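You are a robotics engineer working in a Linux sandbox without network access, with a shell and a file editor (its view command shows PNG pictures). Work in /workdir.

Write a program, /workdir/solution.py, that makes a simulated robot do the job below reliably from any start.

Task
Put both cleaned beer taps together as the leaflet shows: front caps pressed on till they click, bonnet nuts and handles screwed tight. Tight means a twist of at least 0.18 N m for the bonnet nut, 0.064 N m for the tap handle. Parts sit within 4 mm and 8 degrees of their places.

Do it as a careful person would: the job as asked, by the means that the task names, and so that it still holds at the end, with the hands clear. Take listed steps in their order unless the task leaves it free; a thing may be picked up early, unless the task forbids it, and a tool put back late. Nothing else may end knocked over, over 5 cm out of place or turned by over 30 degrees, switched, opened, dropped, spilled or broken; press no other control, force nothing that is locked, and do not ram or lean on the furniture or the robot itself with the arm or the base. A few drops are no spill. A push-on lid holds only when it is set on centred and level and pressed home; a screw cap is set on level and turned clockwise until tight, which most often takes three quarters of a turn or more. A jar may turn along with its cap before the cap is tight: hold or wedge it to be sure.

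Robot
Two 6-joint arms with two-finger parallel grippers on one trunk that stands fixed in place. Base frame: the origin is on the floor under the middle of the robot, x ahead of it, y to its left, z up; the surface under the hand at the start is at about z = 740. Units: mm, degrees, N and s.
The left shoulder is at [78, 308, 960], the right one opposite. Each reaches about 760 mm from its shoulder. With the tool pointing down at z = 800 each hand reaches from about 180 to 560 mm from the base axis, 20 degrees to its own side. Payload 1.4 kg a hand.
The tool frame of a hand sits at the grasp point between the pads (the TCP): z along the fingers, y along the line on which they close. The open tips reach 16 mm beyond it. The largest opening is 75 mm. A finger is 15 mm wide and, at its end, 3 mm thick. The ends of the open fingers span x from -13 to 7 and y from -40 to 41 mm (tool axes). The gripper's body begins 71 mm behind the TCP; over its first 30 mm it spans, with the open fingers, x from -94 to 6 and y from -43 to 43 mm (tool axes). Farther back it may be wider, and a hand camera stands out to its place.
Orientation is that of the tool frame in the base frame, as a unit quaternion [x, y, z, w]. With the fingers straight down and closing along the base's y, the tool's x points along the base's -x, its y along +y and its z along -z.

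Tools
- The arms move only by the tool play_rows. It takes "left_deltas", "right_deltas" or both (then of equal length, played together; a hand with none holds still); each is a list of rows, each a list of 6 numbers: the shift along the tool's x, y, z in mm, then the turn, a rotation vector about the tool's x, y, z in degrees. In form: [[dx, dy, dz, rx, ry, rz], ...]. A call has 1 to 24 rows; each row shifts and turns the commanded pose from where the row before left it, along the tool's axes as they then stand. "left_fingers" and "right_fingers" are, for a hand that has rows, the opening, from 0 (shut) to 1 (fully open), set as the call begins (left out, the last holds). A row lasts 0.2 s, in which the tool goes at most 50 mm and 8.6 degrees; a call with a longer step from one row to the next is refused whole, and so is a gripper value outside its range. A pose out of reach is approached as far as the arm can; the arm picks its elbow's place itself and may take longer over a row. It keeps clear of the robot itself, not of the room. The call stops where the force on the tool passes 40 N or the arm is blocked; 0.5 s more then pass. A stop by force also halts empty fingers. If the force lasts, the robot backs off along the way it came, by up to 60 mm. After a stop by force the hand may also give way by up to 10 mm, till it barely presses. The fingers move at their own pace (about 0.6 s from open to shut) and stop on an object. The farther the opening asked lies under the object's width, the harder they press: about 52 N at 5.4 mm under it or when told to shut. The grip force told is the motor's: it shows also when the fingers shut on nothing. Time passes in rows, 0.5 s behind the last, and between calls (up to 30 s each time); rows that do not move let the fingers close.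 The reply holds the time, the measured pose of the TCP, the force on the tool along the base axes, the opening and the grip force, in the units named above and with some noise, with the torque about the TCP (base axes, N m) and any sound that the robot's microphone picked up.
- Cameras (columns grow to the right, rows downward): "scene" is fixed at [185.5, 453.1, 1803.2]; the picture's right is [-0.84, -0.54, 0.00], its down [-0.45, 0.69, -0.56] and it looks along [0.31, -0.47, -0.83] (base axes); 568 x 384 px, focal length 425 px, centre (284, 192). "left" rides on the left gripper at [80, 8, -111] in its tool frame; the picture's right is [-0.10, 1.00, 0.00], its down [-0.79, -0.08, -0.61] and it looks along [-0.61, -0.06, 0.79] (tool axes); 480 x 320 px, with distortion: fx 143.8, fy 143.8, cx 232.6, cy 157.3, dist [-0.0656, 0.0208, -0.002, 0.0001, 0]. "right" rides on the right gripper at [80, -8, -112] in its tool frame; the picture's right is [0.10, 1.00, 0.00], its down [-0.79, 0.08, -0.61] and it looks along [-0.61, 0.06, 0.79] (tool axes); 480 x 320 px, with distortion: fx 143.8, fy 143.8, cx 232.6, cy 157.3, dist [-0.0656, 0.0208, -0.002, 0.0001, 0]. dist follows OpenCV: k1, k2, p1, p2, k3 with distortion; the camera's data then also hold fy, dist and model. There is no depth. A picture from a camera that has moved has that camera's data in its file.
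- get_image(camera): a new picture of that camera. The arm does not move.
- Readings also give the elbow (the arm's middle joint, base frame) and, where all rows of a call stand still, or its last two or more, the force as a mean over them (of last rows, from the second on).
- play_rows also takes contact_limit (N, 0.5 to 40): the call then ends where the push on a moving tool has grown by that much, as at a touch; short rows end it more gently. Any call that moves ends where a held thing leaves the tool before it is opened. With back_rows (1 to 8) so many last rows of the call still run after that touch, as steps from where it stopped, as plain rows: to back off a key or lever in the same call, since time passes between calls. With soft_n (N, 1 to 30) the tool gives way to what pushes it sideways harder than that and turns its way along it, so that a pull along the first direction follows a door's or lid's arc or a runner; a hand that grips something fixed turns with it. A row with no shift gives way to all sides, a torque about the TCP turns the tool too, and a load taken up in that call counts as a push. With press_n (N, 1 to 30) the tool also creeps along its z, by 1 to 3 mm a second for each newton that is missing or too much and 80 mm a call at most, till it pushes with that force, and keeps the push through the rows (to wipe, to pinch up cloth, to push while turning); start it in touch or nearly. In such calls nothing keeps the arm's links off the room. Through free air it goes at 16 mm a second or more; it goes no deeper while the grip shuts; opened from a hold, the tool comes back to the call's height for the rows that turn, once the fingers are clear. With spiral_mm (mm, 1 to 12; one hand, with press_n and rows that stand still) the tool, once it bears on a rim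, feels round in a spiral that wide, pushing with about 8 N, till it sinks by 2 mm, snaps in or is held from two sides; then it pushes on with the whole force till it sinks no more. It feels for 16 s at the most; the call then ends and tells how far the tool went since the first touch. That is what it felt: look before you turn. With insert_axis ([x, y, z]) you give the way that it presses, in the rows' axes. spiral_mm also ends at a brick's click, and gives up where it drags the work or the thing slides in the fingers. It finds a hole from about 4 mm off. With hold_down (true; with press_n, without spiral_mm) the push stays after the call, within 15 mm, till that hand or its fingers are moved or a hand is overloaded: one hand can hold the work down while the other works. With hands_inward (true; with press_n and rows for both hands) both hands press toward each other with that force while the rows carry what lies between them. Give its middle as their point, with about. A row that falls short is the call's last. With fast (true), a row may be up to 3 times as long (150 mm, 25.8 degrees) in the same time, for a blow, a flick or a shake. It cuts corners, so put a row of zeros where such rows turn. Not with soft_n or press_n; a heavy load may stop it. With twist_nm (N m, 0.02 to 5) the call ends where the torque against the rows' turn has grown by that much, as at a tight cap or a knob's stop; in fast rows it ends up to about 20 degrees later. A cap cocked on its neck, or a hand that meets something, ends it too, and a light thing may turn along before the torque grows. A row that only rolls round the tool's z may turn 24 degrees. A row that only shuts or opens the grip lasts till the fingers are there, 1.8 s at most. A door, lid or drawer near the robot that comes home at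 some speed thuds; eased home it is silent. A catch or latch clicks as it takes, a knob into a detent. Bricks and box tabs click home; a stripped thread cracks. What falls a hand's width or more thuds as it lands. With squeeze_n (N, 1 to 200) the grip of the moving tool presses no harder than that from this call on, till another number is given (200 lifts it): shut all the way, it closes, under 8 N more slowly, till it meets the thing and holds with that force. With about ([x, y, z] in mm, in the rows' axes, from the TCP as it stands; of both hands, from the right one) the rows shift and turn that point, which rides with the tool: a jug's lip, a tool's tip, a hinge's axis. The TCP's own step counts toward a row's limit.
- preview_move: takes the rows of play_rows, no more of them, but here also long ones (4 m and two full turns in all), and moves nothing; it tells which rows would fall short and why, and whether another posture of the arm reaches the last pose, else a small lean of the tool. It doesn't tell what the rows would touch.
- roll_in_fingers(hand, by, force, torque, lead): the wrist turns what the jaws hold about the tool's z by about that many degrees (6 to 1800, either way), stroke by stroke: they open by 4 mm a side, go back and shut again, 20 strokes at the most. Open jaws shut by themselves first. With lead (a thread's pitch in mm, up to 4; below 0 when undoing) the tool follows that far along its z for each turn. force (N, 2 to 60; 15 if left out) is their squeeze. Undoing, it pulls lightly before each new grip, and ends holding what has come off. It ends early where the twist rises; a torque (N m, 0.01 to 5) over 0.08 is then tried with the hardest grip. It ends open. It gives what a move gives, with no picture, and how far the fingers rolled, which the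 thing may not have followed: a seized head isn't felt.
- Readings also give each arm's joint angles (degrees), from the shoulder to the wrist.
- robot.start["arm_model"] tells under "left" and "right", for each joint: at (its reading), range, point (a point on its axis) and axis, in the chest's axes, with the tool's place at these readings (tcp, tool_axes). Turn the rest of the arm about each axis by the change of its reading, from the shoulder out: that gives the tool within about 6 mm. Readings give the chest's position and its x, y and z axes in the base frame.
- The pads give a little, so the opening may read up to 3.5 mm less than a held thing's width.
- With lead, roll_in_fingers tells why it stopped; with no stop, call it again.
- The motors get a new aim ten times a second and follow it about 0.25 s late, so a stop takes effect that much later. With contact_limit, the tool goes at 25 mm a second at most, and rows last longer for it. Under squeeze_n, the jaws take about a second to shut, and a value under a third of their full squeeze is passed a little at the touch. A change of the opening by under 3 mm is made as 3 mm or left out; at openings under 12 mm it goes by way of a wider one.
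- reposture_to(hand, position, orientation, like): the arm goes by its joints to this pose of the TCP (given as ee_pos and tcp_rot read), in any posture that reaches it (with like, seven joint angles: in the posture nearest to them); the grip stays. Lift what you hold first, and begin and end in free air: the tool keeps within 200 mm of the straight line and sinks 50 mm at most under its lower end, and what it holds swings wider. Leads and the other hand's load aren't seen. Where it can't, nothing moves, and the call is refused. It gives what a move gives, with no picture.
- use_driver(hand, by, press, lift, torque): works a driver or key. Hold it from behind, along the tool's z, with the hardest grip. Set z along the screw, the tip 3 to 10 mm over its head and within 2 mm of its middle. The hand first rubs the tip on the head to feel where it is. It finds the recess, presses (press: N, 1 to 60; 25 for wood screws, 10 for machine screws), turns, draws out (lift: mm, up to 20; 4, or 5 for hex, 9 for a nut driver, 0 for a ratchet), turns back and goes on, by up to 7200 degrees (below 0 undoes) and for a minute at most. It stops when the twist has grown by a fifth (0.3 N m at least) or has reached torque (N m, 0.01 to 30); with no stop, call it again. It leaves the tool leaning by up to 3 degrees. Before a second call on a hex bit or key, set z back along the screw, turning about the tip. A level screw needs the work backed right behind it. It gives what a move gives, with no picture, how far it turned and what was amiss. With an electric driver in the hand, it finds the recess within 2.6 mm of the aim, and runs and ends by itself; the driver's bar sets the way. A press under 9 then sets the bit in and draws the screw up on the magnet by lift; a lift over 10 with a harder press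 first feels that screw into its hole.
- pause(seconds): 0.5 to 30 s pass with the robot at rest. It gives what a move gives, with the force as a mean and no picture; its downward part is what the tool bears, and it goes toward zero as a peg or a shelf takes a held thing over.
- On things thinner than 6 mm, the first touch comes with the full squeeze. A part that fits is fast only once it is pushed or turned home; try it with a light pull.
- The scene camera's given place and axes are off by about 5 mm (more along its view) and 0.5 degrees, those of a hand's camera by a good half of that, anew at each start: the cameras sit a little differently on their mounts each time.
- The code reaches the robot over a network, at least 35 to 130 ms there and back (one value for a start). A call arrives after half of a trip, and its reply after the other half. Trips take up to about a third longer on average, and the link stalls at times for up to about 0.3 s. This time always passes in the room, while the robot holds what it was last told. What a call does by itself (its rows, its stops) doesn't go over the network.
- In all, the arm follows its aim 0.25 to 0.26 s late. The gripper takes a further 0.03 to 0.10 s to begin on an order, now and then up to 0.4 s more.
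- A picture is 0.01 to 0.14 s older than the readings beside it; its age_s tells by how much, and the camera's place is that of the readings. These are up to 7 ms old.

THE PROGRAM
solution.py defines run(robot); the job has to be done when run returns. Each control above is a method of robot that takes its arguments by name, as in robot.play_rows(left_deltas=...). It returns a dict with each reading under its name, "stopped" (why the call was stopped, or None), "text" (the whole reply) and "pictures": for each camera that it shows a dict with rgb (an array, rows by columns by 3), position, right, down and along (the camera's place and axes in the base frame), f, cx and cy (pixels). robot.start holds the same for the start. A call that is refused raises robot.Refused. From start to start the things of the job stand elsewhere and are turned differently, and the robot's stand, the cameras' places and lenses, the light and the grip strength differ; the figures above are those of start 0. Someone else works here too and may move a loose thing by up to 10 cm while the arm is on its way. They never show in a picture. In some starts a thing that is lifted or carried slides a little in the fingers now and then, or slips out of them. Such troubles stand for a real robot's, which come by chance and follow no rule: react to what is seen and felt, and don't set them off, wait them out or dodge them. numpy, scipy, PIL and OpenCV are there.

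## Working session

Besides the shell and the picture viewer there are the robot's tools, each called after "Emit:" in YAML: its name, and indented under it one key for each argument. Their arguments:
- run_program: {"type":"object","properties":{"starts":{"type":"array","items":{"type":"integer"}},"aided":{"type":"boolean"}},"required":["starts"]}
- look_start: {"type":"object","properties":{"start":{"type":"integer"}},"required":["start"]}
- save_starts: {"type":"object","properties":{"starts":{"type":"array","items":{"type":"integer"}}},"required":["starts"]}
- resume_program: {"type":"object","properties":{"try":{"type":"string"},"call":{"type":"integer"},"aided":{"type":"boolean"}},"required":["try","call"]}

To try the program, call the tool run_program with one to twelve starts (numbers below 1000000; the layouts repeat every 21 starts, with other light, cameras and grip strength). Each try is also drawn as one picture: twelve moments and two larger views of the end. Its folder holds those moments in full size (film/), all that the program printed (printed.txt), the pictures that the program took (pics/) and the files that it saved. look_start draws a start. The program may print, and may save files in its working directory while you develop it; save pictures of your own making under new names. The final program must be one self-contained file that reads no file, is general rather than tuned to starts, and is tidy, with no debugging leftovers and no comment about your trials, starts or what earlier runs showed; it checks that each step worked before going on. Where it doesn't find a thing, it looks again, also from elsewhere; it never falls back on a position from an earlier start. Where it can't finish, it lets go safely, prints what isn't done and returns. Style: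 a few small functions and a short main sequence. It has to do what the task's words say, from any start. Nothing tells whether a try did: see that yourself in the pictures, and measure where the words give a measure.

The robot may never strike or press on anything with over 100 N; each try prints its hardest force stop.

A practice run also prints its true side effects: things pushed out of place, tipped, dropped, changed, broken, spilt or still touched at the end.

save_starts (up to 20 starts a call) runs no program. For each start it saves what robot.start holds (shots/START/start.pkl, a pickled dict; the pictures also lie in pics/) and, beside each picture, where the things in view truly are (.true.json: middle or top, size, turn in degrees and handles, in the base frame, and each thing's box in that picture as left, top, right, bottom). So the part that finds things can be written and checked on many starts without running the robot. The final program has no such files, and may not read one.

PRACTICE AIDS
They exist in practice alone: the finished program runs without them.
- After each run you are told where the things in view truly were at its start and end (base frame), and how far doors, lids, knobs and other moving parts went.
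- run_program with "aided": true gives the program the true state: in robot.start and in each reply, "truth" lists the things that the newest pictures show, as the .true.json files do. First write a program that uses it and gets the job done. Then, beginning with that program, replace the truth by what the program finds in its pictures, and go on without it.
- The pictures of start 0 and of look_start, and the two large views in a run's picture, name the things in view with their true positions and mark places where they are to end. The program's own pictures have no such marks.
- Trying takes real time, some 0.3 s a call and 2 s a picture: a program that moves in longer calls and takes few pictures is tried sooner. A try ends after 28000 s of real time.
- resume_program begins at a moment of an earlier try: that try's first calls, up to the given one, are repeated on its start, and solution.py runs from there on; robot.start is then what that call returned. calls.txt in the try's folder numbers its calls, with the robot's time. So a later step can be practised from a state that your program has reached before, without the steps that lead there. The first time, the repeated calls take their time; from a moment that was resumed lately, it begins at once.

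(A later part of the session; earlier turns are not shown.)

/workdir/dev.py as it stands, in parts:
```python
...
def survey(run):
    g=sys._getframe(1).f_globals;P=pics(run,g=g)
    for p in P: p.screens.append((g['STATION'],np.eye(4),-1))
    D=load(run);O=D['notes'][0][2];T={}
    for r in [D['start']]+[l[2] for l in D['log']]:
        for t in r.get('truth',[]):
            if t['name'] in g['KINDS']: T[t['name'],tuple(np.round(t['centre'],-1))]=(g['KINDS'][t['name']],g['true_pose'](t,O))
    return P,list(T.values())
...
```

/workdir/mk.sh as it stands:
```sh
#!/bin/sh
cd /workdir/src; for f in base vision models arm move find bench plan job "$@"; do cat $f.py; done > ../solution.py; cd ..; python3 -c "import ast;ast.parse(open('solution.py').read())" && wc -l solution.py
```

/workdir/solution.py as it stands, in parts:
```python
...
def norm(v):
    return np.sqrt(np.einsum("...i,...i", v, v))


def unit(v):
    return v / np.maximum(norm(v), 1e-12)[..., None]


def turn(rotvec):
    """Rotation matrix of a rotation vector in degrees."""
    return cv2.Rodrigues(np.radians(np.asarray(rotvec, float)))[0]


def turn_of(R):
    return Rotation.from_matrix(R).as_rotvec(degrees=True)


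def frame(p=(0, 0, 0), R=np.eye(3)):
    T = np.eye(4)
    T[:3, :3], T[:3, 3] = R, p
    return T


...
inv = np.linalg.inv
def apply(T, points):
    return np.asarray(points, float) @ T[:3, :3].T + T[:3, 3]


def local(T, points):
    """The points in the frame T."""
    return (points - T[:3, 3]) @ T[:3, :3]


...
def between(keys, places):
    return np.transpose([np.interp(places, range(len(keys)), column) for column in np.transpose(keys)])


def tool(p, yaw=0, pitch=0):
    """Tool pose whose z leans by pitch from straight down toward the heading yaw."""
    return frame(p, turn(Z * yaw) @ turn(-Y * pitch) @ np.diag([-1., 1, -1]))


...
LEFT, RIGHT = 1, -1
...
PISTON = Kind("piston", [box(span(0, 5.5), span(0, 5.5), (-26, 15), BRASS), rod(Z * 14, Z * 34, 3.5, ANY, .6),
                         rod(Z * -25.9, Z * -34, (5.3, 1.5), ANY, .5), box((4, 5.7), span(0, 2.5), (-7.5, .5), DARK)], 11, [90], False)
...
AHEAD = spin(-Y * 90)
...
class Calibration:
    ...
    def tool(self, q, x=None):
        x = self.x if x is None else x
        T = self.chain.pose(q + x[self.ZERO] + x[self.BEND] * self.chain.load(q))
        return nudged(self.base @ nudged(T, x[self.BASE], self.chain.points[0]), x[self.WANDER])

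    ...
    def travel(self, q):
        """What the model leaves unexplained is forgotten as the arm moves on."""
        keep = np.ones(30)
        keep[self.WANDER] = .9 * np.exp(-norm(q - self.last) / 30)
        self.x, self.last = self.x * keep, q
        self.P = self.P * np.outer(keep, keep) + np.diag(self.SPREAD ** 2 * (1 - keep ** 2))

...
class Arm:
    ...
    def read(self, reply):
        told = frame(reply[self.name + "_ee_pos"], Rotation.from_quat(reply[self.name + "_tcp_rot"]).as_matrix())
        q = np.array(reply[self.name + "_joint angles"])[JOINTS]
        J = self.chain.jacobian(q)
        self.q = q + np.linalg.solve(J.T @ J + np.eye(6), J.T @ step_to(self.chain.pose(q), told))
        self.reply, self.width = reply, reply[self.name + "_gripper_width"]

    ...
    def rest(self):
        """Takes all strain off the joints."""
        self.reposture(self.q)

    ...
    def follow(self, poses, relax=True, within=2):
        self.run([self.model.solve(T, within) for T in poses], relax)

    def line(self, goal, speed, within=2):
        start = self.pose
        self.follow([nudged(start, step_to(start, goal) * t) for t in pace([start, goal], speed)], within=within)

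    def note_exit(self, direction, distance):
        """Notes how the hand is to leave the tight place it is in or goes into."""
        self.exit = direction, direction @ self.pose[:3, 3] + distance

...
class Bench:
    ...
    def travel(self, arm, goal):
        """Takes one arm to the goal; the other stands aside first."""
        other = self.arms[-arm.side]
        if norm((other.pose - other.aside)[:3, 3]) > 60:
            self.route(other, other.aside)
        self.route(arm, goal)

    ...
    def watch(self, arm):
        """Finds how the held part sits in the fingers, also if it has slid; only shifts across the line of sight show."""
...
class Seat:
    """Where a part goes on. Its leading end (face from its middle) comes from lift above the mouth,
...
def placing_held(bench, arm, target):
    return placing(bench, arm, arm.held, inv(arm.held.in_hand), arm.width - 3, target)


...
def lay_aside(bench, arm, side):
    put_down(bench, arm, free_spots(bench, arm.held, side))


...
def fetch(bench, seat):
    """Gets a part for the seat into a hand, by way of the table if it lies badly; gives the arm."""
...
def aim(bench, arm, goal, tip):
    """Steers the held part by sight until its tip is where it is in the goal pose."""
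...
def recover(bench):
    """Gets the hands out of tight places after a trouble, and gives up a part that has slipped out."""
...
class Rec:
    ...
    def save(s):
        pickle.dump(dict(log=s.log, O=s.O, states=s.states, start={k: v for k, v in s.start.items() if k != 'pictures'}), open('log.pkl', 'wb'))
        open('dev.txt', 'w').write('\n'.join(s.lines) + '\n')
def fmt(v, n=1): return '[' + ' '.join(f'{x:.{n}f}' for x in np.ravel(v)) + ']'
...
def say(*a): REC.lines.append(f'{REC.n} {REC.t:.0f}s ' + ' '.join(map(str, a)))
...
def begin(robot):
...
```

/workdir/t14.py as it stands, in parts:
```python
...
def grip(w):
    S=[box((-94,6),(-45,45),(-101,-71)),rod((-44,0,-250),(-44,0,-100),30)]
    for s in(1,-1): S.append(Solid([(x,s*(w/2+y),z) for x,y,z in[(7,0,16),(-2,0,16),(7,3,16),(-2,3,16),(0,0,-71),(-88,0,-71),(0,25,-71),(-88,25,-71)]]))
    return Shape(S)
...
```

```bash
cd /workdir; cat dev.py; cat t63.py; ls runs | tail -15
```

```text
import pickle,numpy as np,cv2,glob,json,sys,time
np.set_printoptions(precision=2,suppress=True,linewidth=200)
def load(run): return pickle.load(open(f'/workdir/runs/{run}/log.pkl','rb'))
def use(*names,g=None):
    g=sys._getframe(1).f_globals if g is None else g
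    for n in names: exec(compile(open(f'/workdir/src/{n}.py').read(),f'src/{n}.py','exec'),g)
def show(pic,items,sc=3,crop=None,flip=True,most=3000):
    """items: (shape,pose[,colour]) outlines over the picture"""
    im=np.clip(pic.rgb[...,::-1],0,255).astype(np.uint8)
    x0,y0,x1,y1=crop or (0,0,im.shape[1],im.shape[0])
    M=np.array([[1/sc,0,x0+.5/sc-.5],[0,1/sc,y0+.5/sc-.5]])
    im=cv2.warpAffine(im,M,(int((x1-x0)*sc),int((y1-y0)*sc)),flags=cv2.INTER_CUBIC|cv2.WARP_INVERSE_MAP)
    for it in items:
        o=pic.outline(it[0],it[1],most)
        for u in (o[1]-(x0,y0)+.5)*sc-.5: cv2.circle(im,tuple(int(round(a*8)) for a in u),3,it[2] if len(it)>2 else (0,0,255),-1,cv2.LINE_AA,3)
    return np.ascontiguousarray(im[::-1,::-1]) if flip else im
def around(pic,p,w,h=None):
    u=pic.pixels(np.array(p,float)).round().astype(int);h=h or w
    return (u[0]-w,u[1]-h,u[0]+w,u[1]+h)
def label(im,t): cv2.putText(im,str(t),(3,14),0,.5,(0,255,255),1); return im
def sheet(ims,cols,out='/workdir/pics/a.png'):
    from mont import mont
    mont(ims,out,1,cols)
def pics(run,tag=None,side=None,g=None):
    g=sys._getframe(1).f_globals if g is None else g
    D=load(run);out=[]
    for n in D['notes']:
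        if n[1]=='pic' and tag in(None,n[3]) and side in(None,n[2]):
            r=D['log'][n[0]-1][2];p=g['Picture'](r['pictures'][n[2]]);p.given=p.pose;p.pose=n[4];p.tool=n[5];p.width=n[6];p.note=n;p.truth=r.get('truth');p.side=n[2];p.tag=n[3];p.run=run
            p.screens=[(g['gripper'](round(p.width)),p.tool,1)];out.append(p)
    return out
def ortho(pic,O,u,v,ur,vr,sc=6,step=10,gain=None):
    """view of plane O+a*u+b*v, a right, b up, with grid"""
    a=ur[0]+(np.arange(int((ur[1]-ur[0])*sc))+.5)/sc;b=vr[1]-(np.arange(int((vr[1]-vr[0])*sc))+.5)/sc
    P=np.array(O,float)+a[None,:,None]*np.array(u,float)+b[:,None,None]*np.array(v,float)
    uv=pic.pixels(P).astype(np.float32)
    im=cv2.remap(pic.rgb[...,::-1],uv,None,cv2.INTER_LANCZOS4)
    im=(np.clip(im/255,0,1)**(gain or .7)*255).astype(np.uint8)
    for A in range(int(np.ceil(ur[0]/step))*step,int(ur[1])+1,step):
        x=int(round((A-ur[0])*sc));cv2.putText(im,str(A),(x-10,im.shape[0]-3),0,.35,(0,255,255),1)
        for B in range(int(np.ceil(vr[0]/step))*step,int(vr[1])+1,step):
            y=int(round((vr[1]-B)*sc));cv2.drawMarker(im,(x,y),(0,0,255),0,5)
    for B in range(int(np.ceil(vr[0]/step))*step,int(vr[1])+1,step):
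        cv2.putText(im,str(B),(1,int((vr[1]-B)*sc)+4),0,.35,(0,255,255),1)
    return im
def allpics(g,runs=('009_start0','009_start2','009_start4','009_start13')):
    return [p for r in runs for p in pics(r,g=g)]
def db(name='db.pkl'):
    g=sys._getframe(1).f_globals;out=[];G={}
    for d in pickle.load(open('/workdir/'+name,'rb')):
        p=g['Picture'].__new__(g['Picture']);p.__dict__.update(d);p.rgb=p.rgb.astype(np.float32)
        w=round(p.width);G[w]=G.get(w) or g['gripper'](w);p.screens=[(G[w],p.tool,3)];out.append(p)
    return out
def best(P,pt,direction,n=3,power=3,pad=25):
    """pictures that see pt from about this direction, near"""
    pt=np.array(pt,float);d=np.array(direction,float);d/=np.linalg.norm(d);sc=[]
    Q=pt+pad*np.array([[0,0,0],[1,0,0],[-1,0,0],[0,1,0],[0,-1,0],[0,0,1],[0,0,-1]])
    for p in P:
        v=p.eye-pt;r=np.linalg.norm(v)
        ok=p.inside(p.pixels(Q)).all() and not p.screened(Q).any()
        sc.append(ok*max(0,v@d/r)**power/r)
    return [P[i] for i in np.argsort(sc)[::-1][:n]]

def things(p,g=None):
    g=sys._getframe(1).f_globals if g is None else g
    K={k.name:k for k in g.values() if type(k).__name__=='Kind'}
    return [(K[n].shape,T,(0,255,0)) for n,T in p.note[8]]
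def survey(run):
    g=sys._getframe(1).f_globals;P=pics(run,g=g)
    for p in P: p.screens.append((g['STATION'],np.eye(4),-1))
    D=load(run);O=D['notes'][0][2];T={}
    for r in [D['start']]+[l[2] for l in D['log']]:
        for t in r.get('truth',[]):
            if t['name'] in g['KINDS']: T[t['name'],tuple(np.round(t['centre'],-1))]=(g['KINDS'][t['name']],g['true_pose'](t,O))
    return P,list(T.values())
def nears(run):
    """[(kind, true pose, pictures)]"""
    g=sys._getframe(1).f_globals;P=pics(run,'near',g=g);D=load(run);O=D['notes'][0][2];out={}
    K={k.name:k for k in g['KINDS'].values()}
    for n,p in zip([n for n in D['notes'] if n[1]=='target'],P):
        p.screens.append((g['STATION'],np.eye(4),-1))
        T=[g['true_pose'](t,O) for t in p.truth if g['KINDS'].get(t['name']) is K[n[2]]]
        T=[t for t in T if np.linalg.norm(t[:3,3]-n[3][:3,3])<5]
        if T: out.setdefault((n[2],tuple(n[3][:3,3])),(K[n[2]],T[0],[]))[2].append(p)
    return list(out.values())
R28=['028_start%d'%s for s in (64,66,67,69,70,71,72,75,78,79,81,82)]
def pic(run,n):
    """picture of call n of a new-style run, placed as it was"""
    g=sys._getframe(1).f_globals;D=LOGS.get(run) or LOGS.setdefault(run,load(run))
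    e=[l for l in D['log'] if l[0]<=n and 'pic' in l[3]][-1];name,pose,tl,w,sup,parts=e[3]['pic'];n0=D['log'][0][0]-1
    F=sorted(glob.glob(f'/workdir/runs/{run}/pics/*.png'),key=lambda f:int(f.split('/')[-1].split('_')[0]));G=[l[0] for l in D['log'] if l[1]=='get_image']
    f=F[G.index(e[0])-len(G)];assert name in f.split('/')[-1],(f,name);s=json.load(open(f[:-3]+'json'));s['rgb']=cv2.imread(f)[...,::-1]
    p=g['Picture'](s);p.pose=pose;p.tool=tl;p.width=w;p.n=e[0];p.truth=e[3].get('truth');K={k.name:k for k in g.values() if type(k).__name__=='Kind'}
    p.parts=[(K[a],T,at) for a,T,at in parts];p.at=[(k,T) for k,T,at in p.parts if at]
    p.screens=[(g['gripper'](round(w)),tl,1),(g['STATION'],np.eye(4),-1)]+[(k.shape,T,0) for k,T,at in p.parts if not at]
    return p
LOGS={}
def looks(run,a,b):
    D=LOGS.get(run) or LOGS.setdefault(run,load(run));return [l[0] for l in D['log'] if a<=l[0]<=b and 'pic' in l[3]]
"""piston tries: face pose at aim / after 24 rows / at the end"""
from dev import *
use('base','vision','models','arm','move','find')
import glob,re
def f(v,n=1): return ' '.join(f'{x:5.{n}f}' for x in v)
def told(r,s): return frame(r[s+'_ee_pos'],Rotation.from_quat(r[s+'_tcp_rot']).as_matrix())
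for d in sorted(glob.glob(f'runs/{sys.argv[1]}_*')):
    run=d[5:];D=load(run);L=D['log'];last={};pic=None
    for i,(n,name,kw,r) in enumerate(L):
        if 'pic' in r:
            side,cam,tl,w,sup,parts=r['pic'];at=[T for a,T,x in parts if x and a=='piston']
            pic=(side,tl,at[0],told(last,side)) if at and w<12 and w>5 else None
        else:
            last=r
            rows=kw.get(pic[0]+'_deltas',[]) if pic else []
            if len(rows)==24 and pic[2][2,3]>90 and pic[2][0,3]>-66 and len(L[i+1][2].get(pic[0]+'_deltas',[])) in (12,13,14):
                side,tl,P,T0=pic;o=[]
                prev=[x for x in L[:i] if x[1]!='get_image'][-1][3]
                for rr in (prev,r,L[i+1][3]):
                    Q=tl@inv(T0)@told(rr,side)@inv(tl)@P;y=np.sign(Q[1,3])*58
                    c=apply(Q,-Z*26)-(-29,y,100.5);a=turn_of(Q[:3,:3]@AHEAD[:3,:3].T)
                    o.append(f(c)+' r'+f(a))
                if len(sys.argv)<3 or run[-3:] in sys.argv: print(run[-3:],side[0],'L' if y>0 else 'R','OK' if c[0]>6 else '--',' | '.join(o))
029_start84
029_start89
029_start94
030_start106
030_start108
030_start109
030_start111
030_start112
030_start113
030_start114
030_start116
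030_start117
030_start120
030_start123
030_start124
```

```bash
cd /workdir; export OMP_NUM_THREADS=1 OPENBLAS_NUM_THREADS=1; python3 t63.py 030 2>&1 | cut -c1-150 | head -90
```

```text
106 l L --  -5.3  -0.6   2.4 r -0.0  -9.9  -0.0 |   0.2  -0.7  -4.0 r  1.0  -6.4  -0.9 |   2.9  -0.8  -6.3 r  1.3   2.1  -0.9
106 l L OK  -4.9   0.1   3.0 r  0.3 -10.1   0.1 |   6.2   0.9  -2.2 r  0.7  -7.3  -0.4 |  15.1   0.2  -4.6 r  0.9   0.3   0.0
106 r R --  -4.8  -0.2   2.4 r -0.2  -9.9  -0.4 |   2.4  -0.2  -0.0 r -0.8  -6.9   0.9 |   2.8   0.6  -2.9 r -0.5   1.9   1.3
106 r R OK  -4.9  -0.6   3.8 r  0.5  -9.4   0.3 |   6.6  -1.0  -0.7 r -0.3  -7.1   0.1 |  12.8  -0.9  -1.1 r  0.2   0.2   0.1
108 l L --  -4.3   0.1   2.5 r -0.2  -9.6  -0.2 |   0.2  -0.7  -2.5 r  0.7  -6.3  -1.0 |   1.4  -0.4  -2.8 r  0.7   2.3  -1.1
108 l L OK  -5.2  -0.0   3.7 r -0.4  -9.8  -0.4 |   6.4   1.2  -0.2 r  0.7  -7.1  -0.4 |  13.7   0.5  -0.7 r  0.3   0.0   0.1
108 r R OK  -4.8   0.3   2.6 r -0.0  -9.8   0.0 |   7.0  -0.1  -0.2 r -0.5  -7.3  -0.0 |  10.9   0.7   0.1 r -0.4   0.3  -0.0
109 l L --  -4.4  -0.2   2.9 r -0.4  -9.8  -0.6 |   0.6  -0.5  -2.3 r  0.7  -6.5  -0.8 |   0.9   0.2  -1.7 r  0.0   2.3  -1.2
109 l L OK  -4.8  -0.1   3.6 r -0.3  -9.7  -0.3 |   7.4   1.3   0.0 r  0.1  -7.2  -0.3 |  11.9   0.9   0.9 r -0.7   0.2  -0.3
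109 r R --  -4.5   0.1   1.9 r -0.6  -9.9  -0.4 |  -0.1   1.3  -1.3 r -0.5  -6.6   0.9 |  -0.5   0.6  -0.3 r -0.6   1.9   1.1
109 r R --  -3.7   0.2   2.8 r -0.4 -10.0  -0.4 |   1.4  -0.8   0.6 r -1.1  -6.8   0.2 |  -0.4  -0.2  -0.7 r -0.6   2.3   1.0
109 r R --  -4.8   0.6   0.5 r  0.1  -9.9  -0.4 |   0.0   0.4  -2.1 r -1.1  -6.9   0.7 |  -0.2  -0.1  -0.2 r -0.6   1.9   1.1
109 r R OK  -3.8  -0.9   2.0 r -0.1  -9.9  -0.3 |   1.0  -0.8  -0.4 r -0.9  -6.8   0.3 |  11.2  -0.7   1.7 r  0.4   0.3  -0.1
111 l L --  -4.8  -0.7   2.4 r -0.4  -9.8  -0.3 |   0.3   0.4  -3.6 r  1.1  -6.2  -0.5 |   2.6   0.2  -4.1 r  1.5   2.2  -0.5
111 l L --  -4.9   0.3   2.9 r -0.3  -9.5  -0.5 |   0.6   0.8  -1.5 r  1.0  -6.7  -0.6 |   2.3  -0.0  -4.8 r  1.2   2.1  -0.7
111 l L --  -5.5  -0.4   0.2 r -0.5  -9.2  -0.5 |   0.1   0.3  -3.7 r  0.9  -6.5  -0.7 |   2.5   0.4  -4.5 r  1.4   2.1  -0.8
111 l L --  -4.9  -1.2   2.3 r -0.1  -9.8   0.1 |   0.5  -0.1  -4.0 r  0.9  -6.5  -0.6 |   3.1  -0.2  -4.7 r  1.4   2.2  -0.6
111 l L OK  -4.8   1.4   2.3 r  0.4  -9.6   0.2 |   6.5   1.6  -1.6 r -0.1  -7.4   0.1 |  14.7   0.6  -2.4 r  0.1  -0.1   0.3
111 r R OK  -4.5   0.3   2.4 r  0.0 -10.2   0.0 |   6.3  -1.3   1.0 r -0.3  -7.7   0.1 |   8.8  -1.2   1.0 r -0.1   0.5   0.3
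111 r R OK  -5.1   0.3   3.4 r -0.3 -10.1  -0.2 |   6.2  -1.0   0.6 r  0.1  -8.0   0.1 |   9.2  -1.5   1.9 r  0.3   0.1   0.3
111 r R --  -2.9  -0.4   0.1 r -0.1 -10.1  -0.2 |  -0.5  -1.3  -2.4 r -0.9  -6.5   0.6 |  -0.6  -1.5  -1.0 r -0.5   2.1   1.4
111 r R --  -4.7  -1.4   2.3 r  0.4  -9.4   0.3 |   0.1   0.0  -0.9 r -0.9  -6.3   0.9 |   0.1  -0.1   0.2 r -0.9   2.3   1.4
111 r R --  -4.2   1.4   2.3 r  0.0  -9.9   0.0 |  -0.4   2.5  -1.6 r -0.9  -6.4   1.1 |  -0.5   1.8  -0.3 r -0.6   2.2   1.7
111 r R OK  -5.6  -0.5   3.0 r -0.2  -9.5   0.1 |   5.8  -0.0   0.3 r -0.2  -7.4   0.4 |   8.9  -0.4   1.1 r -0.1   0.5   0.5
111 r R --  -2.7  -0.0  -1.1 r -0.6 -10.3  -0.6 |  -0.6  -0.5  -3.1 r -0.7  -6.6   0.7 |  -0.4  -1.2  -1.9 r -0.7   2.1   1.1
111 r R OK  -3.1   0.1   1.5 r  0.0  -9.9  -0.2 |   5.5  -0.6  -0.0 r  0.1  -7.4  -0.0 |  10.7  -0.3   1.1 r  0.4   0.3   0.3
112 l L --  -5.0  -0.4   2.4 r -0.3  -9.5  -0.1 |   1.8  -1.1  -2.3 r  0.8  -6.4  -0.7 |   2.8  -0.9  -2.3 r  1.7   2.0  -0.7
112 l L --  -4.3  -0.5   3.8 r  0.4 -10.1  -0.3 |   1.8  -1.2  -1.9 r  0.9  -6.8  -0.7 |   3.2  -0.9  -2.7 r  1.7   1.5  -0.8
112 l L --  -4.7  -0.4   0.8 r  0.1  -9.7  -0.0 |   1.8  -1.6  -2.9 r  0.8  -6.7  -1.0 |   3.2  -1.3  -2.8 r  1.7   1.6  -1.0
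112 l L --  -3.4  -1.2   2.0 r  0.3 -10.1   0.1 |   1.8  -1.4  -2.9 r  0.9  -6.3  -0.7 |   3.0  -1.3  -2.5 r  1.7   1.9  -0.8
112 l L --  -4.6   0.9   2.1 r -0.2  -9.3  -0.6 |   1.6  -0.7  -2.9 r  0.8  -6.9  -0.5 |   3.3  -0.6  -3.2 r  1.5   1.5  -0.5
112 l L --  -6.1  -0.3   4.2 r  0.4  -9.9  -0.0 |   2.1  -0.5  -0.2 r  0.8  -6.7  -0.7 |   2.5  -1.0  -3.4 r  1.7   2.0  -0.8
112 l L --  -4.8  -0.5  -0.8 r -0.4  -9.4  -0.4 |   1.6  -1.4  -3.2 r  0.8  -6.9  -0.7 |   3.0  -1.4  -3.0 r  1.9   1.6  -1.0
112 r L OK  -4.9   0.4   2.2 r  0.5  -9.7   0.3 |   1.4  -0.8   0.6 r -1.2  -6.7   0.5 |  12.7  -0.1   2.3 r -0.1  -0.1  -0.2
112 r R --  -4.9  -0.4   2.5 r -0.2  -9.7  -0.4 |  -0.3   1.8  -1.9 r -0.6  -6.1   0.7 |  -0.2   1.2  -0.4 r -0.5   2.7   1.0
112 r R OK  -6.2   1.0   3.5 r -0.2  -9.9  -0.2 |   5.7  -0.4   0.2 r  0.0  -7.3  -0.1 |  12.6  -0.2   1.2 r  0.1  -0.1  -0.3
113 l L --  -4.8   0.4   1.7 r -0.4  -9.3  -0.3 |   1.1  -0.7  -2.7 r  0.7  -6.5  -0.5 |   2.4  -0.6  -3.4 r  1.2   1.8  -0.6
113 l L OK  -4.6   0.3   3.2 r -0.0  -9.5  -0.1 |   7.0   0.9  -0.3 r  0.6  -7.7   0.3 |  12.2  -0.4  -1.2 r  0.3   0.0   0.2
113 r R --  -4.9   0.2   2.4 r  0.5  -9.5   0.4 |   1.4   0.5  -2.6 r -1.0  -6.6   1.1 |   4.2   0.2  -4.6 r -1.3   2.0   0.6
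113 r R --  -5.3   0.5   3.7 r  0.7  -9.4   0.3 |   0.9   0.9  -3.2 r -1.0  -5.9   1.1 |   3.3   1.1  -5.0 r -1.2   2.4   0.7
113 r R --  -4.6   0.0   1.1 r  0.2  -9.5   0.2 |   1.2   0.4  -3.1 r -0.6  -6.3   1.1 |   3.5   0.6  -4.4 r -1.3   2.1   0.6
113 r R OK  -4.8  -1.7   2.0 r  0.3  -9.6   0.2 |   2.0  -0.5  -1.2 r -0.9  -6.8   1.0 |  15.8   0.6  -2.9 r -0.5   0.0  -0.3
114 l L --  -3.7   0.5   2.6 r -0.2 -10.2  -0.2 |   0.0   2.2  -2.9 r  1.0  -6.5  -0.5 |  -0.7   2.5  -1.2 r  1.2   2.1  -0.5
114 l L --  -4.5   0.6   2.9 r  0.0  -9.0  -0.2 |   1.4   0.8  -0.0 r  0.9  -6.4  -0.4 |  -0.2   0.9  -0.5 r  0.9   2.4  -0.5
114 l L --  -4.5  -0.7   0.6 r  0.2 -10.8  -0.0 |  -0.7   0.5  -2.8 r  0.7  -6.4  -0.7 |  -1.4   1.2  -0.9 r  0.9   2.0  -0.6
114 l L --  -4.6  -0.5   2.3 r  0.6  -9.2   0.4 |  -0.0  -1.0  -2.0 r  0.8  -6.0   0.0 |  -1.1  -0.1  -0.1 r  1.1   2.8   0.1
114 l L --  -3.6   1.4   1.8 r -0.0  -9.0  -0.2 |  -0.2   0.1  -3.1 r  1.0  -6.1  -1.0 |  -0.9   0.7  -0.8 r  1.3   2.4  -0.4
114 l L --  -5.9  -0.3   3.1 r  0.1  -9.3  -0.7 |   0.5  -0.4   0.3 r  1.1  -6.4  -0.6 |  -1.1  -0.3  -1.1 r  0.9   2.1  -0.7
114 l L --  -4.5  -0.2  -0.7 r  0.1  -9.9  -0.2 |  -0.3   0.0  -3.0 r  1.0  -6.6  -0.6 |  -1.1   0.8  -0.5 r  1.2   2.3  -0.4
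114 l L --  -5.2   0.6   2.8 r  0.4  -9.9   0.2 |   1.1   0.6  -1.8 r  0.5  -6.2   0.8 |   0.0   1.4  -0.0 r  0.9   2.5   0.6
114 l L --  -4.8  -0.3   3.5 r  0.1 -10.0  -0.1 |   1.0  -1.3  -0.6 r  0.8  -6.6  -0.9 |   0.2   0.0  -0.2 r  0.9   1.8  -1.0
114 l L --  -4.8  -0.6   0.7 r  0.2  -9.5   0.5 |   0.9  -0.1  -2.0 r  0.3  -6.2   0.5 |   0.1   0.7  -0.2 r  0.8   2.4   0.3
114 l L --  -4.2  -1.0   1.9 r  0.2  -9.7   0.1 |   0.9  -0.4  -2.0 r  0.6  -6.5   0.4 |  -0.1   0.7  -0.4 r  0.5   2.4   0.1
114 l L --  -3.3   0.4   1.9 r  0.1 -10.3   0.3 |   1.1  -0.0  -1.9 r  0.4  -6.8  -0.5 |   0.2   0.7  -0.3 r  0.8   2.0  -0.6
114 l L --  -6.0   0.2   3.3 r -0.3  -9.8  -0.3 |   1.3   0.1  -1.3 r  0.9  -6.9  -0.3 |   0.4   1.1  -0.2 r  1.1   1.6  -0.5
114 l L --  -3.6   0.6  -0.7 r -0.0 -10.8   0.2 |   1.0   0.8  -2.4 r  1.1  -6.8  -0.5 |   0.3   1.6  -0.5 r  0.7   1.8  -0.7
114 l L --  -3.5   0.4   1.6 r  0.4 -10.1   0.1 |   2.9  -0.5  -1.1 r  0.4  -7.4  -0.4 |   1.9   0.6  -0.3 r  0.6   1.3  -0.3
114 l L --  -4.6  -0.4   3.3 r  0.0  -9.6  -0.1 |   2.1  -1.3  -1.5 r  0.7  -6.7  -0.4 |   1.6  -0.3  -0.9 r  0.5   1.8  -0.4
114 l L --  -3.8   0.3  -0.1 r -0.4  -9.4  -0.5 |   2.8   0.9  -2.8 r  0.4  -6.9  -0.1 |   2.2   1.6  -1.0 r  0.6   1.7  -0.3
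114 l L --  -4.0  -0.4   1.4 r  0.6  -9.8   0.3 |   2.9   0.4  -2.4 r  1.0  -6.5  -0.4 |   1.9   1.1  -0.8 r  0.6   1.8  -0.1
114 l L --  -4.8   0.4   2.6 r  0.4 -10.3  -0.1 |   1.7  -1.4  -1.8 r -0.0  -7.0  -0.7 |   0.9  -0.3  -0.7 r  0.7   1.8  -0.7
114 l L --  -4.9   0.4   4.4 r -0.3  -9.5  -0.5 |   2.0   1.6  -2.0 r  1.0  -6.8  -0.2 |   1.7   2.1  -1.6 r  1.0   1.7  -0.3
114 l L --  -2.3  -0.4  -0.8 r  0.3 -10.0  -0.1 |   1.7   0.1  -3.1 r  0.6  -7.0  -0.0 |   1.0   0.6  -1.7 r  0.5   2.0  -0.4
114 r L OK  -4.5  -0.1   1.9 r  0.4 -10.0   0.2 |   5.9  -0.8   0.5 r -0.0  -7.6   0.3 |  12.2   0.3   1.8 r  0.5  -0.0   0.4
116 l L OK  -3.8  -0.6   2.3 r  0.2 -10.2  -0.5 |   1.2  -0.1  -1.7 r  1.2  -7.1  -0.9 |  13.4  -0.0  -2.1 r  0.1   0.1  -0.3
116 r R OK  -4.9  -0.2   2.8 r  0.3  -9.5   0.4 |   5.8  -1.0  -0.2 r -0.1  -7.0   0.4 |  13.4  -0.8  -0.0 r -0.2   0.2  -0.8
117 l L --  -4.7  -0.5   2.5 r -0.1  -9.8  -0.1 |  -1.2   0.0  -4.1 r  1.0  -6.2  -1.3 |   1.8  -0.4  -5.5 r  1.3   2.0  -1.6
117 l L --  -6.1  -0.1   3.0 r  0.1  -9.6  -0.7 |  -0.1  -0.0  -0.8 r  1.1  -6.6  -1.3 |   1.7  -1.0  -4.9 r  1.2   2.3  -1.9
117 l L OK  -4.7  -0.6   1.1 r -0.5  -9.4  -0.5 |   5.2   0.4  -1.9 r  0.8  -6.9  -0.6 |  14.1  -0.2  -3.5 r  0.3   0.3  -0.6
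117 r R OK  -3.1   0.0   1.5 r -0.1 -10.0  -0.1 |   5.1  -2.4   0.7 r -0.1  -7.0  -0.2 |  12.0  -2.8   1.7 r  1.0   0.4  -0.2
120 l L --  -4.6   1.0   2.2 r -0.4  -9.5  -0.3 |   0.9   0.3  -3.4 r  0.9  -6.3  -0.4 |   2.6   0.5  -4.3 r  0.7   2.1  -0.4
120 l L --  -5.4  -0.0   3.7 r -0.5  -9.3  -0.5 |   0.6  -0.0  -2.8 r  0.8  -6.2  -0.6 |   2.2   0.2  -3.5 r  1.0   2.1  -0.7
120 l L --  -4.8  -0.5   1.2 r -0.1  -9.9  -0.3 |   0.5   0.3  -4.4 r  1.0  -6.4  -0.5 |   2.4   0.4  -4.4 r  0.8   2.1  -0.7
120 l L --  -4.7  -0.6   2.5 r -0.2  -9.6   0.1 |   0.8   0.2  -4.2 r  1.1  -6.2  -0.4 |   2.4   0.3  -4.3 r  0.8   2.4  -0.7
120 l L OK  -4.1   0.4   2.4 r  0.1  -9.7  -0.7 |   6.3   1.0  -1.2 r  0.2  -7.3  -0.3 |  12.8   0.2  -1.7 r  0.1   0.3  -0.1
120 r R --  -4.8  -0.3   2.8 r -0.1  -9.5  -0.1 |  -0.1  -1.5  -3.9 r -1.2  -6.1  -0.0 |   2.0  -0.9  -4.3 r -1.2   2.4   0.1
120 r R OK  -5.2   0.4   3.6 r  0.5  -9.5  -0.0 |   1.5  -0.7  -1.2 r -1.1  -6.7   0.3 |  14.1   0.2  -2.3 r  0.0  -0.0   0.0
123 l L --  -4.9   0.3   2.3 r -0.2  -9.9   0.2 |   0.6  -0.8  -1.7 r  0.6  -6.2  -0.7 |   1.2  -0.1  -1.6 r  0.9   2.4  -0.9
123 l L OK  -4.5   0.1   3.2 r -0.2  -9.8  -0.3 |   7.0   1.7  -0.0 r  0.4  -7.4  -0.1 |  13.0   0.8   0.7 r -0.2   0.2  -0.1
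123 r R --  -2.8   0.3   2.5 r -0.1  -9.8  -0.1 |   0.2  -0.9  -3.9 r -1.3  -6.1   0.3 |   2.0  -1.1  -3.7 r -1.4   2.3   0.1
123 r R --  -4.5   0.6   3.1 r  0.1  -9.9  -0.2 |   1.3  -0.2  -0.2 r -1.1  -6.7   0.7 |   2.0  -0.1  -2.9 r -1.3   2.0   0.5
123 r R OK  -3.0  -0.6   0.3 r -0.0 -10.6  -0.4 |   6.0  -1.5  -0.6 r -1.0  -7.5  -0.0 |  12.9  -0.3  -1.1 r -0.3  -0.2  -0.7
124 l L --  -4.0   0.4   1.6 r  0.0 -10.0   0.3 |   1.2  -0.8  -2.1 r  0.8  -6.6  -0.7 |   0.7  -0.0  -0.7 r  1.0   2.4  -1.3
124 l L OK  -4.9  -0.4   3.5 r -0.1  -9.3  -0.1 |   2.8   0.4  -0.2 r  0.9  -6.6  -0.5 |  11.8   0.2   1.2 r  0.0   0.7  -0.2
124 r R OK  -4.8   0.3   2.0 r -0.3  -9.6   0.1 |   6.0  -0.9   0.4 r -0.4  -7.4   0.3 |  12.9  -0.8   1.0 r  0.2   0.2   0.4
```

```bash
cd /workdir; cat > src/e13.py <<'EOF'

def offer2(seat, grip, depth, aside=0, across=0, lean=0, swing=0):
    slide = unit(grip[:3, 2] * (1, 1, 0))
    axis = np.cross(Z, slide)
    return frame(slide * aside + axis * across - Z * depth, turn(axis * lean - slide * swing)) @ frame(Z * seat.face) @ grip
def variant(name, s):
    if name == 'A': return [(0, -3.5, -2.2, 0, 10, 0), (3, 0, -2.2, 0, 10, 0), (21, 7, 0, 0, 10, 0), (35, 13, 0, 0, 0, 0)]
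    if name == 'B': return [(0, -4, -2.2, -2*s, 9, 7*s), (4, 0, -2.2, -2*s, 9, 7*s), (16, 4, -1, 6*s, 9, 7*s), (24, 7, 0, 6*s, 8, 5*s), (40, 13, 0, 0, 0, 0)]
    if name == 'C': return [(0, -4, -2.2, -2*s, 9, 7*s), (8, 2, -2.2, -2*s, 9, 7*s), (20, 5, -1, 12*s, 9, 7*s), (28, 8, 0, 10*s, 7, 4*s), (44, 13, 0, 0, 0, 0)]
    if name == 'D': return variant('C', -s)
    if name == 'E': return [(0, -4, -2.2, -1.5*s, 9, 7*s), (3, 0, -2.2, -1.5*s, 9, 7*s), (21, 7, 0, 1.5*s, 9, 7*s), (35, 13, 0, 0, 0, 0)]
    if name == 'F': return [(0, -3.5, -3, 0, 10, 0), (3, -1, -3, -2*s, 10, 0), (9, 1, -3, 2.5*s, 10, 0), (15, 2.5, -2.5, -3.5*s, 10, 0), (21, 4, -2, 4.5*s, 10, 0), (27, 5.5, -1, -5*s, 10, 0), (33, 8, 0, 3*s, 8, 0), (45, 13, 0, 0, 0, 0)]
def trial(bench, arm, seat, name):
    part, tip = arm.held, -Z * seat.face
    mouth = placing_held(bench, arm, seat)[1]
    hand = lambda *key: mouth @ offer2(seat, inv(part.in_hand), *key)
    s = np.sign((hand(0, 0, 1) - hand(0))[1, 3]) * arm.side
    K = np.array(variant(name, s), float); first = K[0, 2:]
    bench.travel(arm, hand(-seat.lift, *first)); bench.watch(arm); arm.rest(); arm.note_exit(mouth[:3, 2], 0)
    arm.line(hand(-6.5, *first), 8)
    aim(bench, arm, hand(*K[0, 1:]) @ part.in_hand, tip)
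    def where():
        Q = arm.pose @ part.in_hand
        return fmt(apply(Q, tip) - mouth[:3, 3]) + fmt(turn_of(Q[:3, :3] @ AHEAD[:3, :3].T))
    w = where()
    arm.follow([hand(*key) for key in between(K[:, 1:], np.interp(range(1, int(K[-1, 0]) + 1), K[:, 0], range(len(K))))])
    end = local(mouth, apply(arm.pose @ part.in_hand, tip)); ok = -end[2] > 6.5 and norm(end[:2]) < 5.5
    say('TRIAL', name, arm.name, int(ok), w, where())
    return ok
def run(robot):
    try:
        bench, steps = begin(robot); bench.survey(); res = collections.defaultdict(str)
        for side in (LEFT, RIGHT):
            seat = Seat(PISTON, side); arm = fetch(bench, seat); seat.part = arm.held
            for name in 'ABCDEF' * 3:
                try: res[name] += str(int(trial(bench, arm, seat, name)))
                except Trouble as t: res[name] += 'T'; say('TROUBLE', t); recover(bench)
            for k in res: res[k] += ' '
            if side == LEFT: lay_aside(bench, arm, side); seat.part.fitted = True
    except Exception: traceback.print_exc()
    print(dict(res)); REC.save()
EOF
./mk.sh aid e13; cat > t65.py <<'EOF'
from dev import *
exec(open('solution.py').read())
seat=Seat(PISTON,LEFT);mouth=seat.mouth
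T=tool((-60,58,100.5),0,40);grip=inv(mouth@frame(Z*26))@T
for key in [(0,0,0,10,0),(0,0,2,0,7),(0,2,0,0,0)]:
    P=mouth@offer2(seat,grip,*key)@inv(grip)
    print(key,[apply(P,(a,b,-26))-mouth[:3,3] for a in(5.5,-5.5) for b in (5.5,-5.5)])
EOF
python3 t65.py
```

```text
1686 solution.py
(0, 0, 0, 10, 0) [array([-0.96,  5.5 ,  5.42]), array([-0.96, -5.5 ,  5.42]), array([ 0.96,  5.5 , -5.42]), array([ 0.96, -5.5 , -5.42])]
(0, 0, 2, 0, 7) [array([-0.67,  3.46,  5.5 ]), array([ 0.67, -7.46,  5.5 ]), array([-0.67,  3.46, -5.5 ]), array([ 0.67, -7.46, -5.5 ])]
(0, 2, 0, 0, 0) [array([0. , 5.5, 3.5]), array([ 0. , -5.5,  3.5]), array([ 0. ,  5.5, -7.5]), array([ 0. , -5.5, -7.5])]
```

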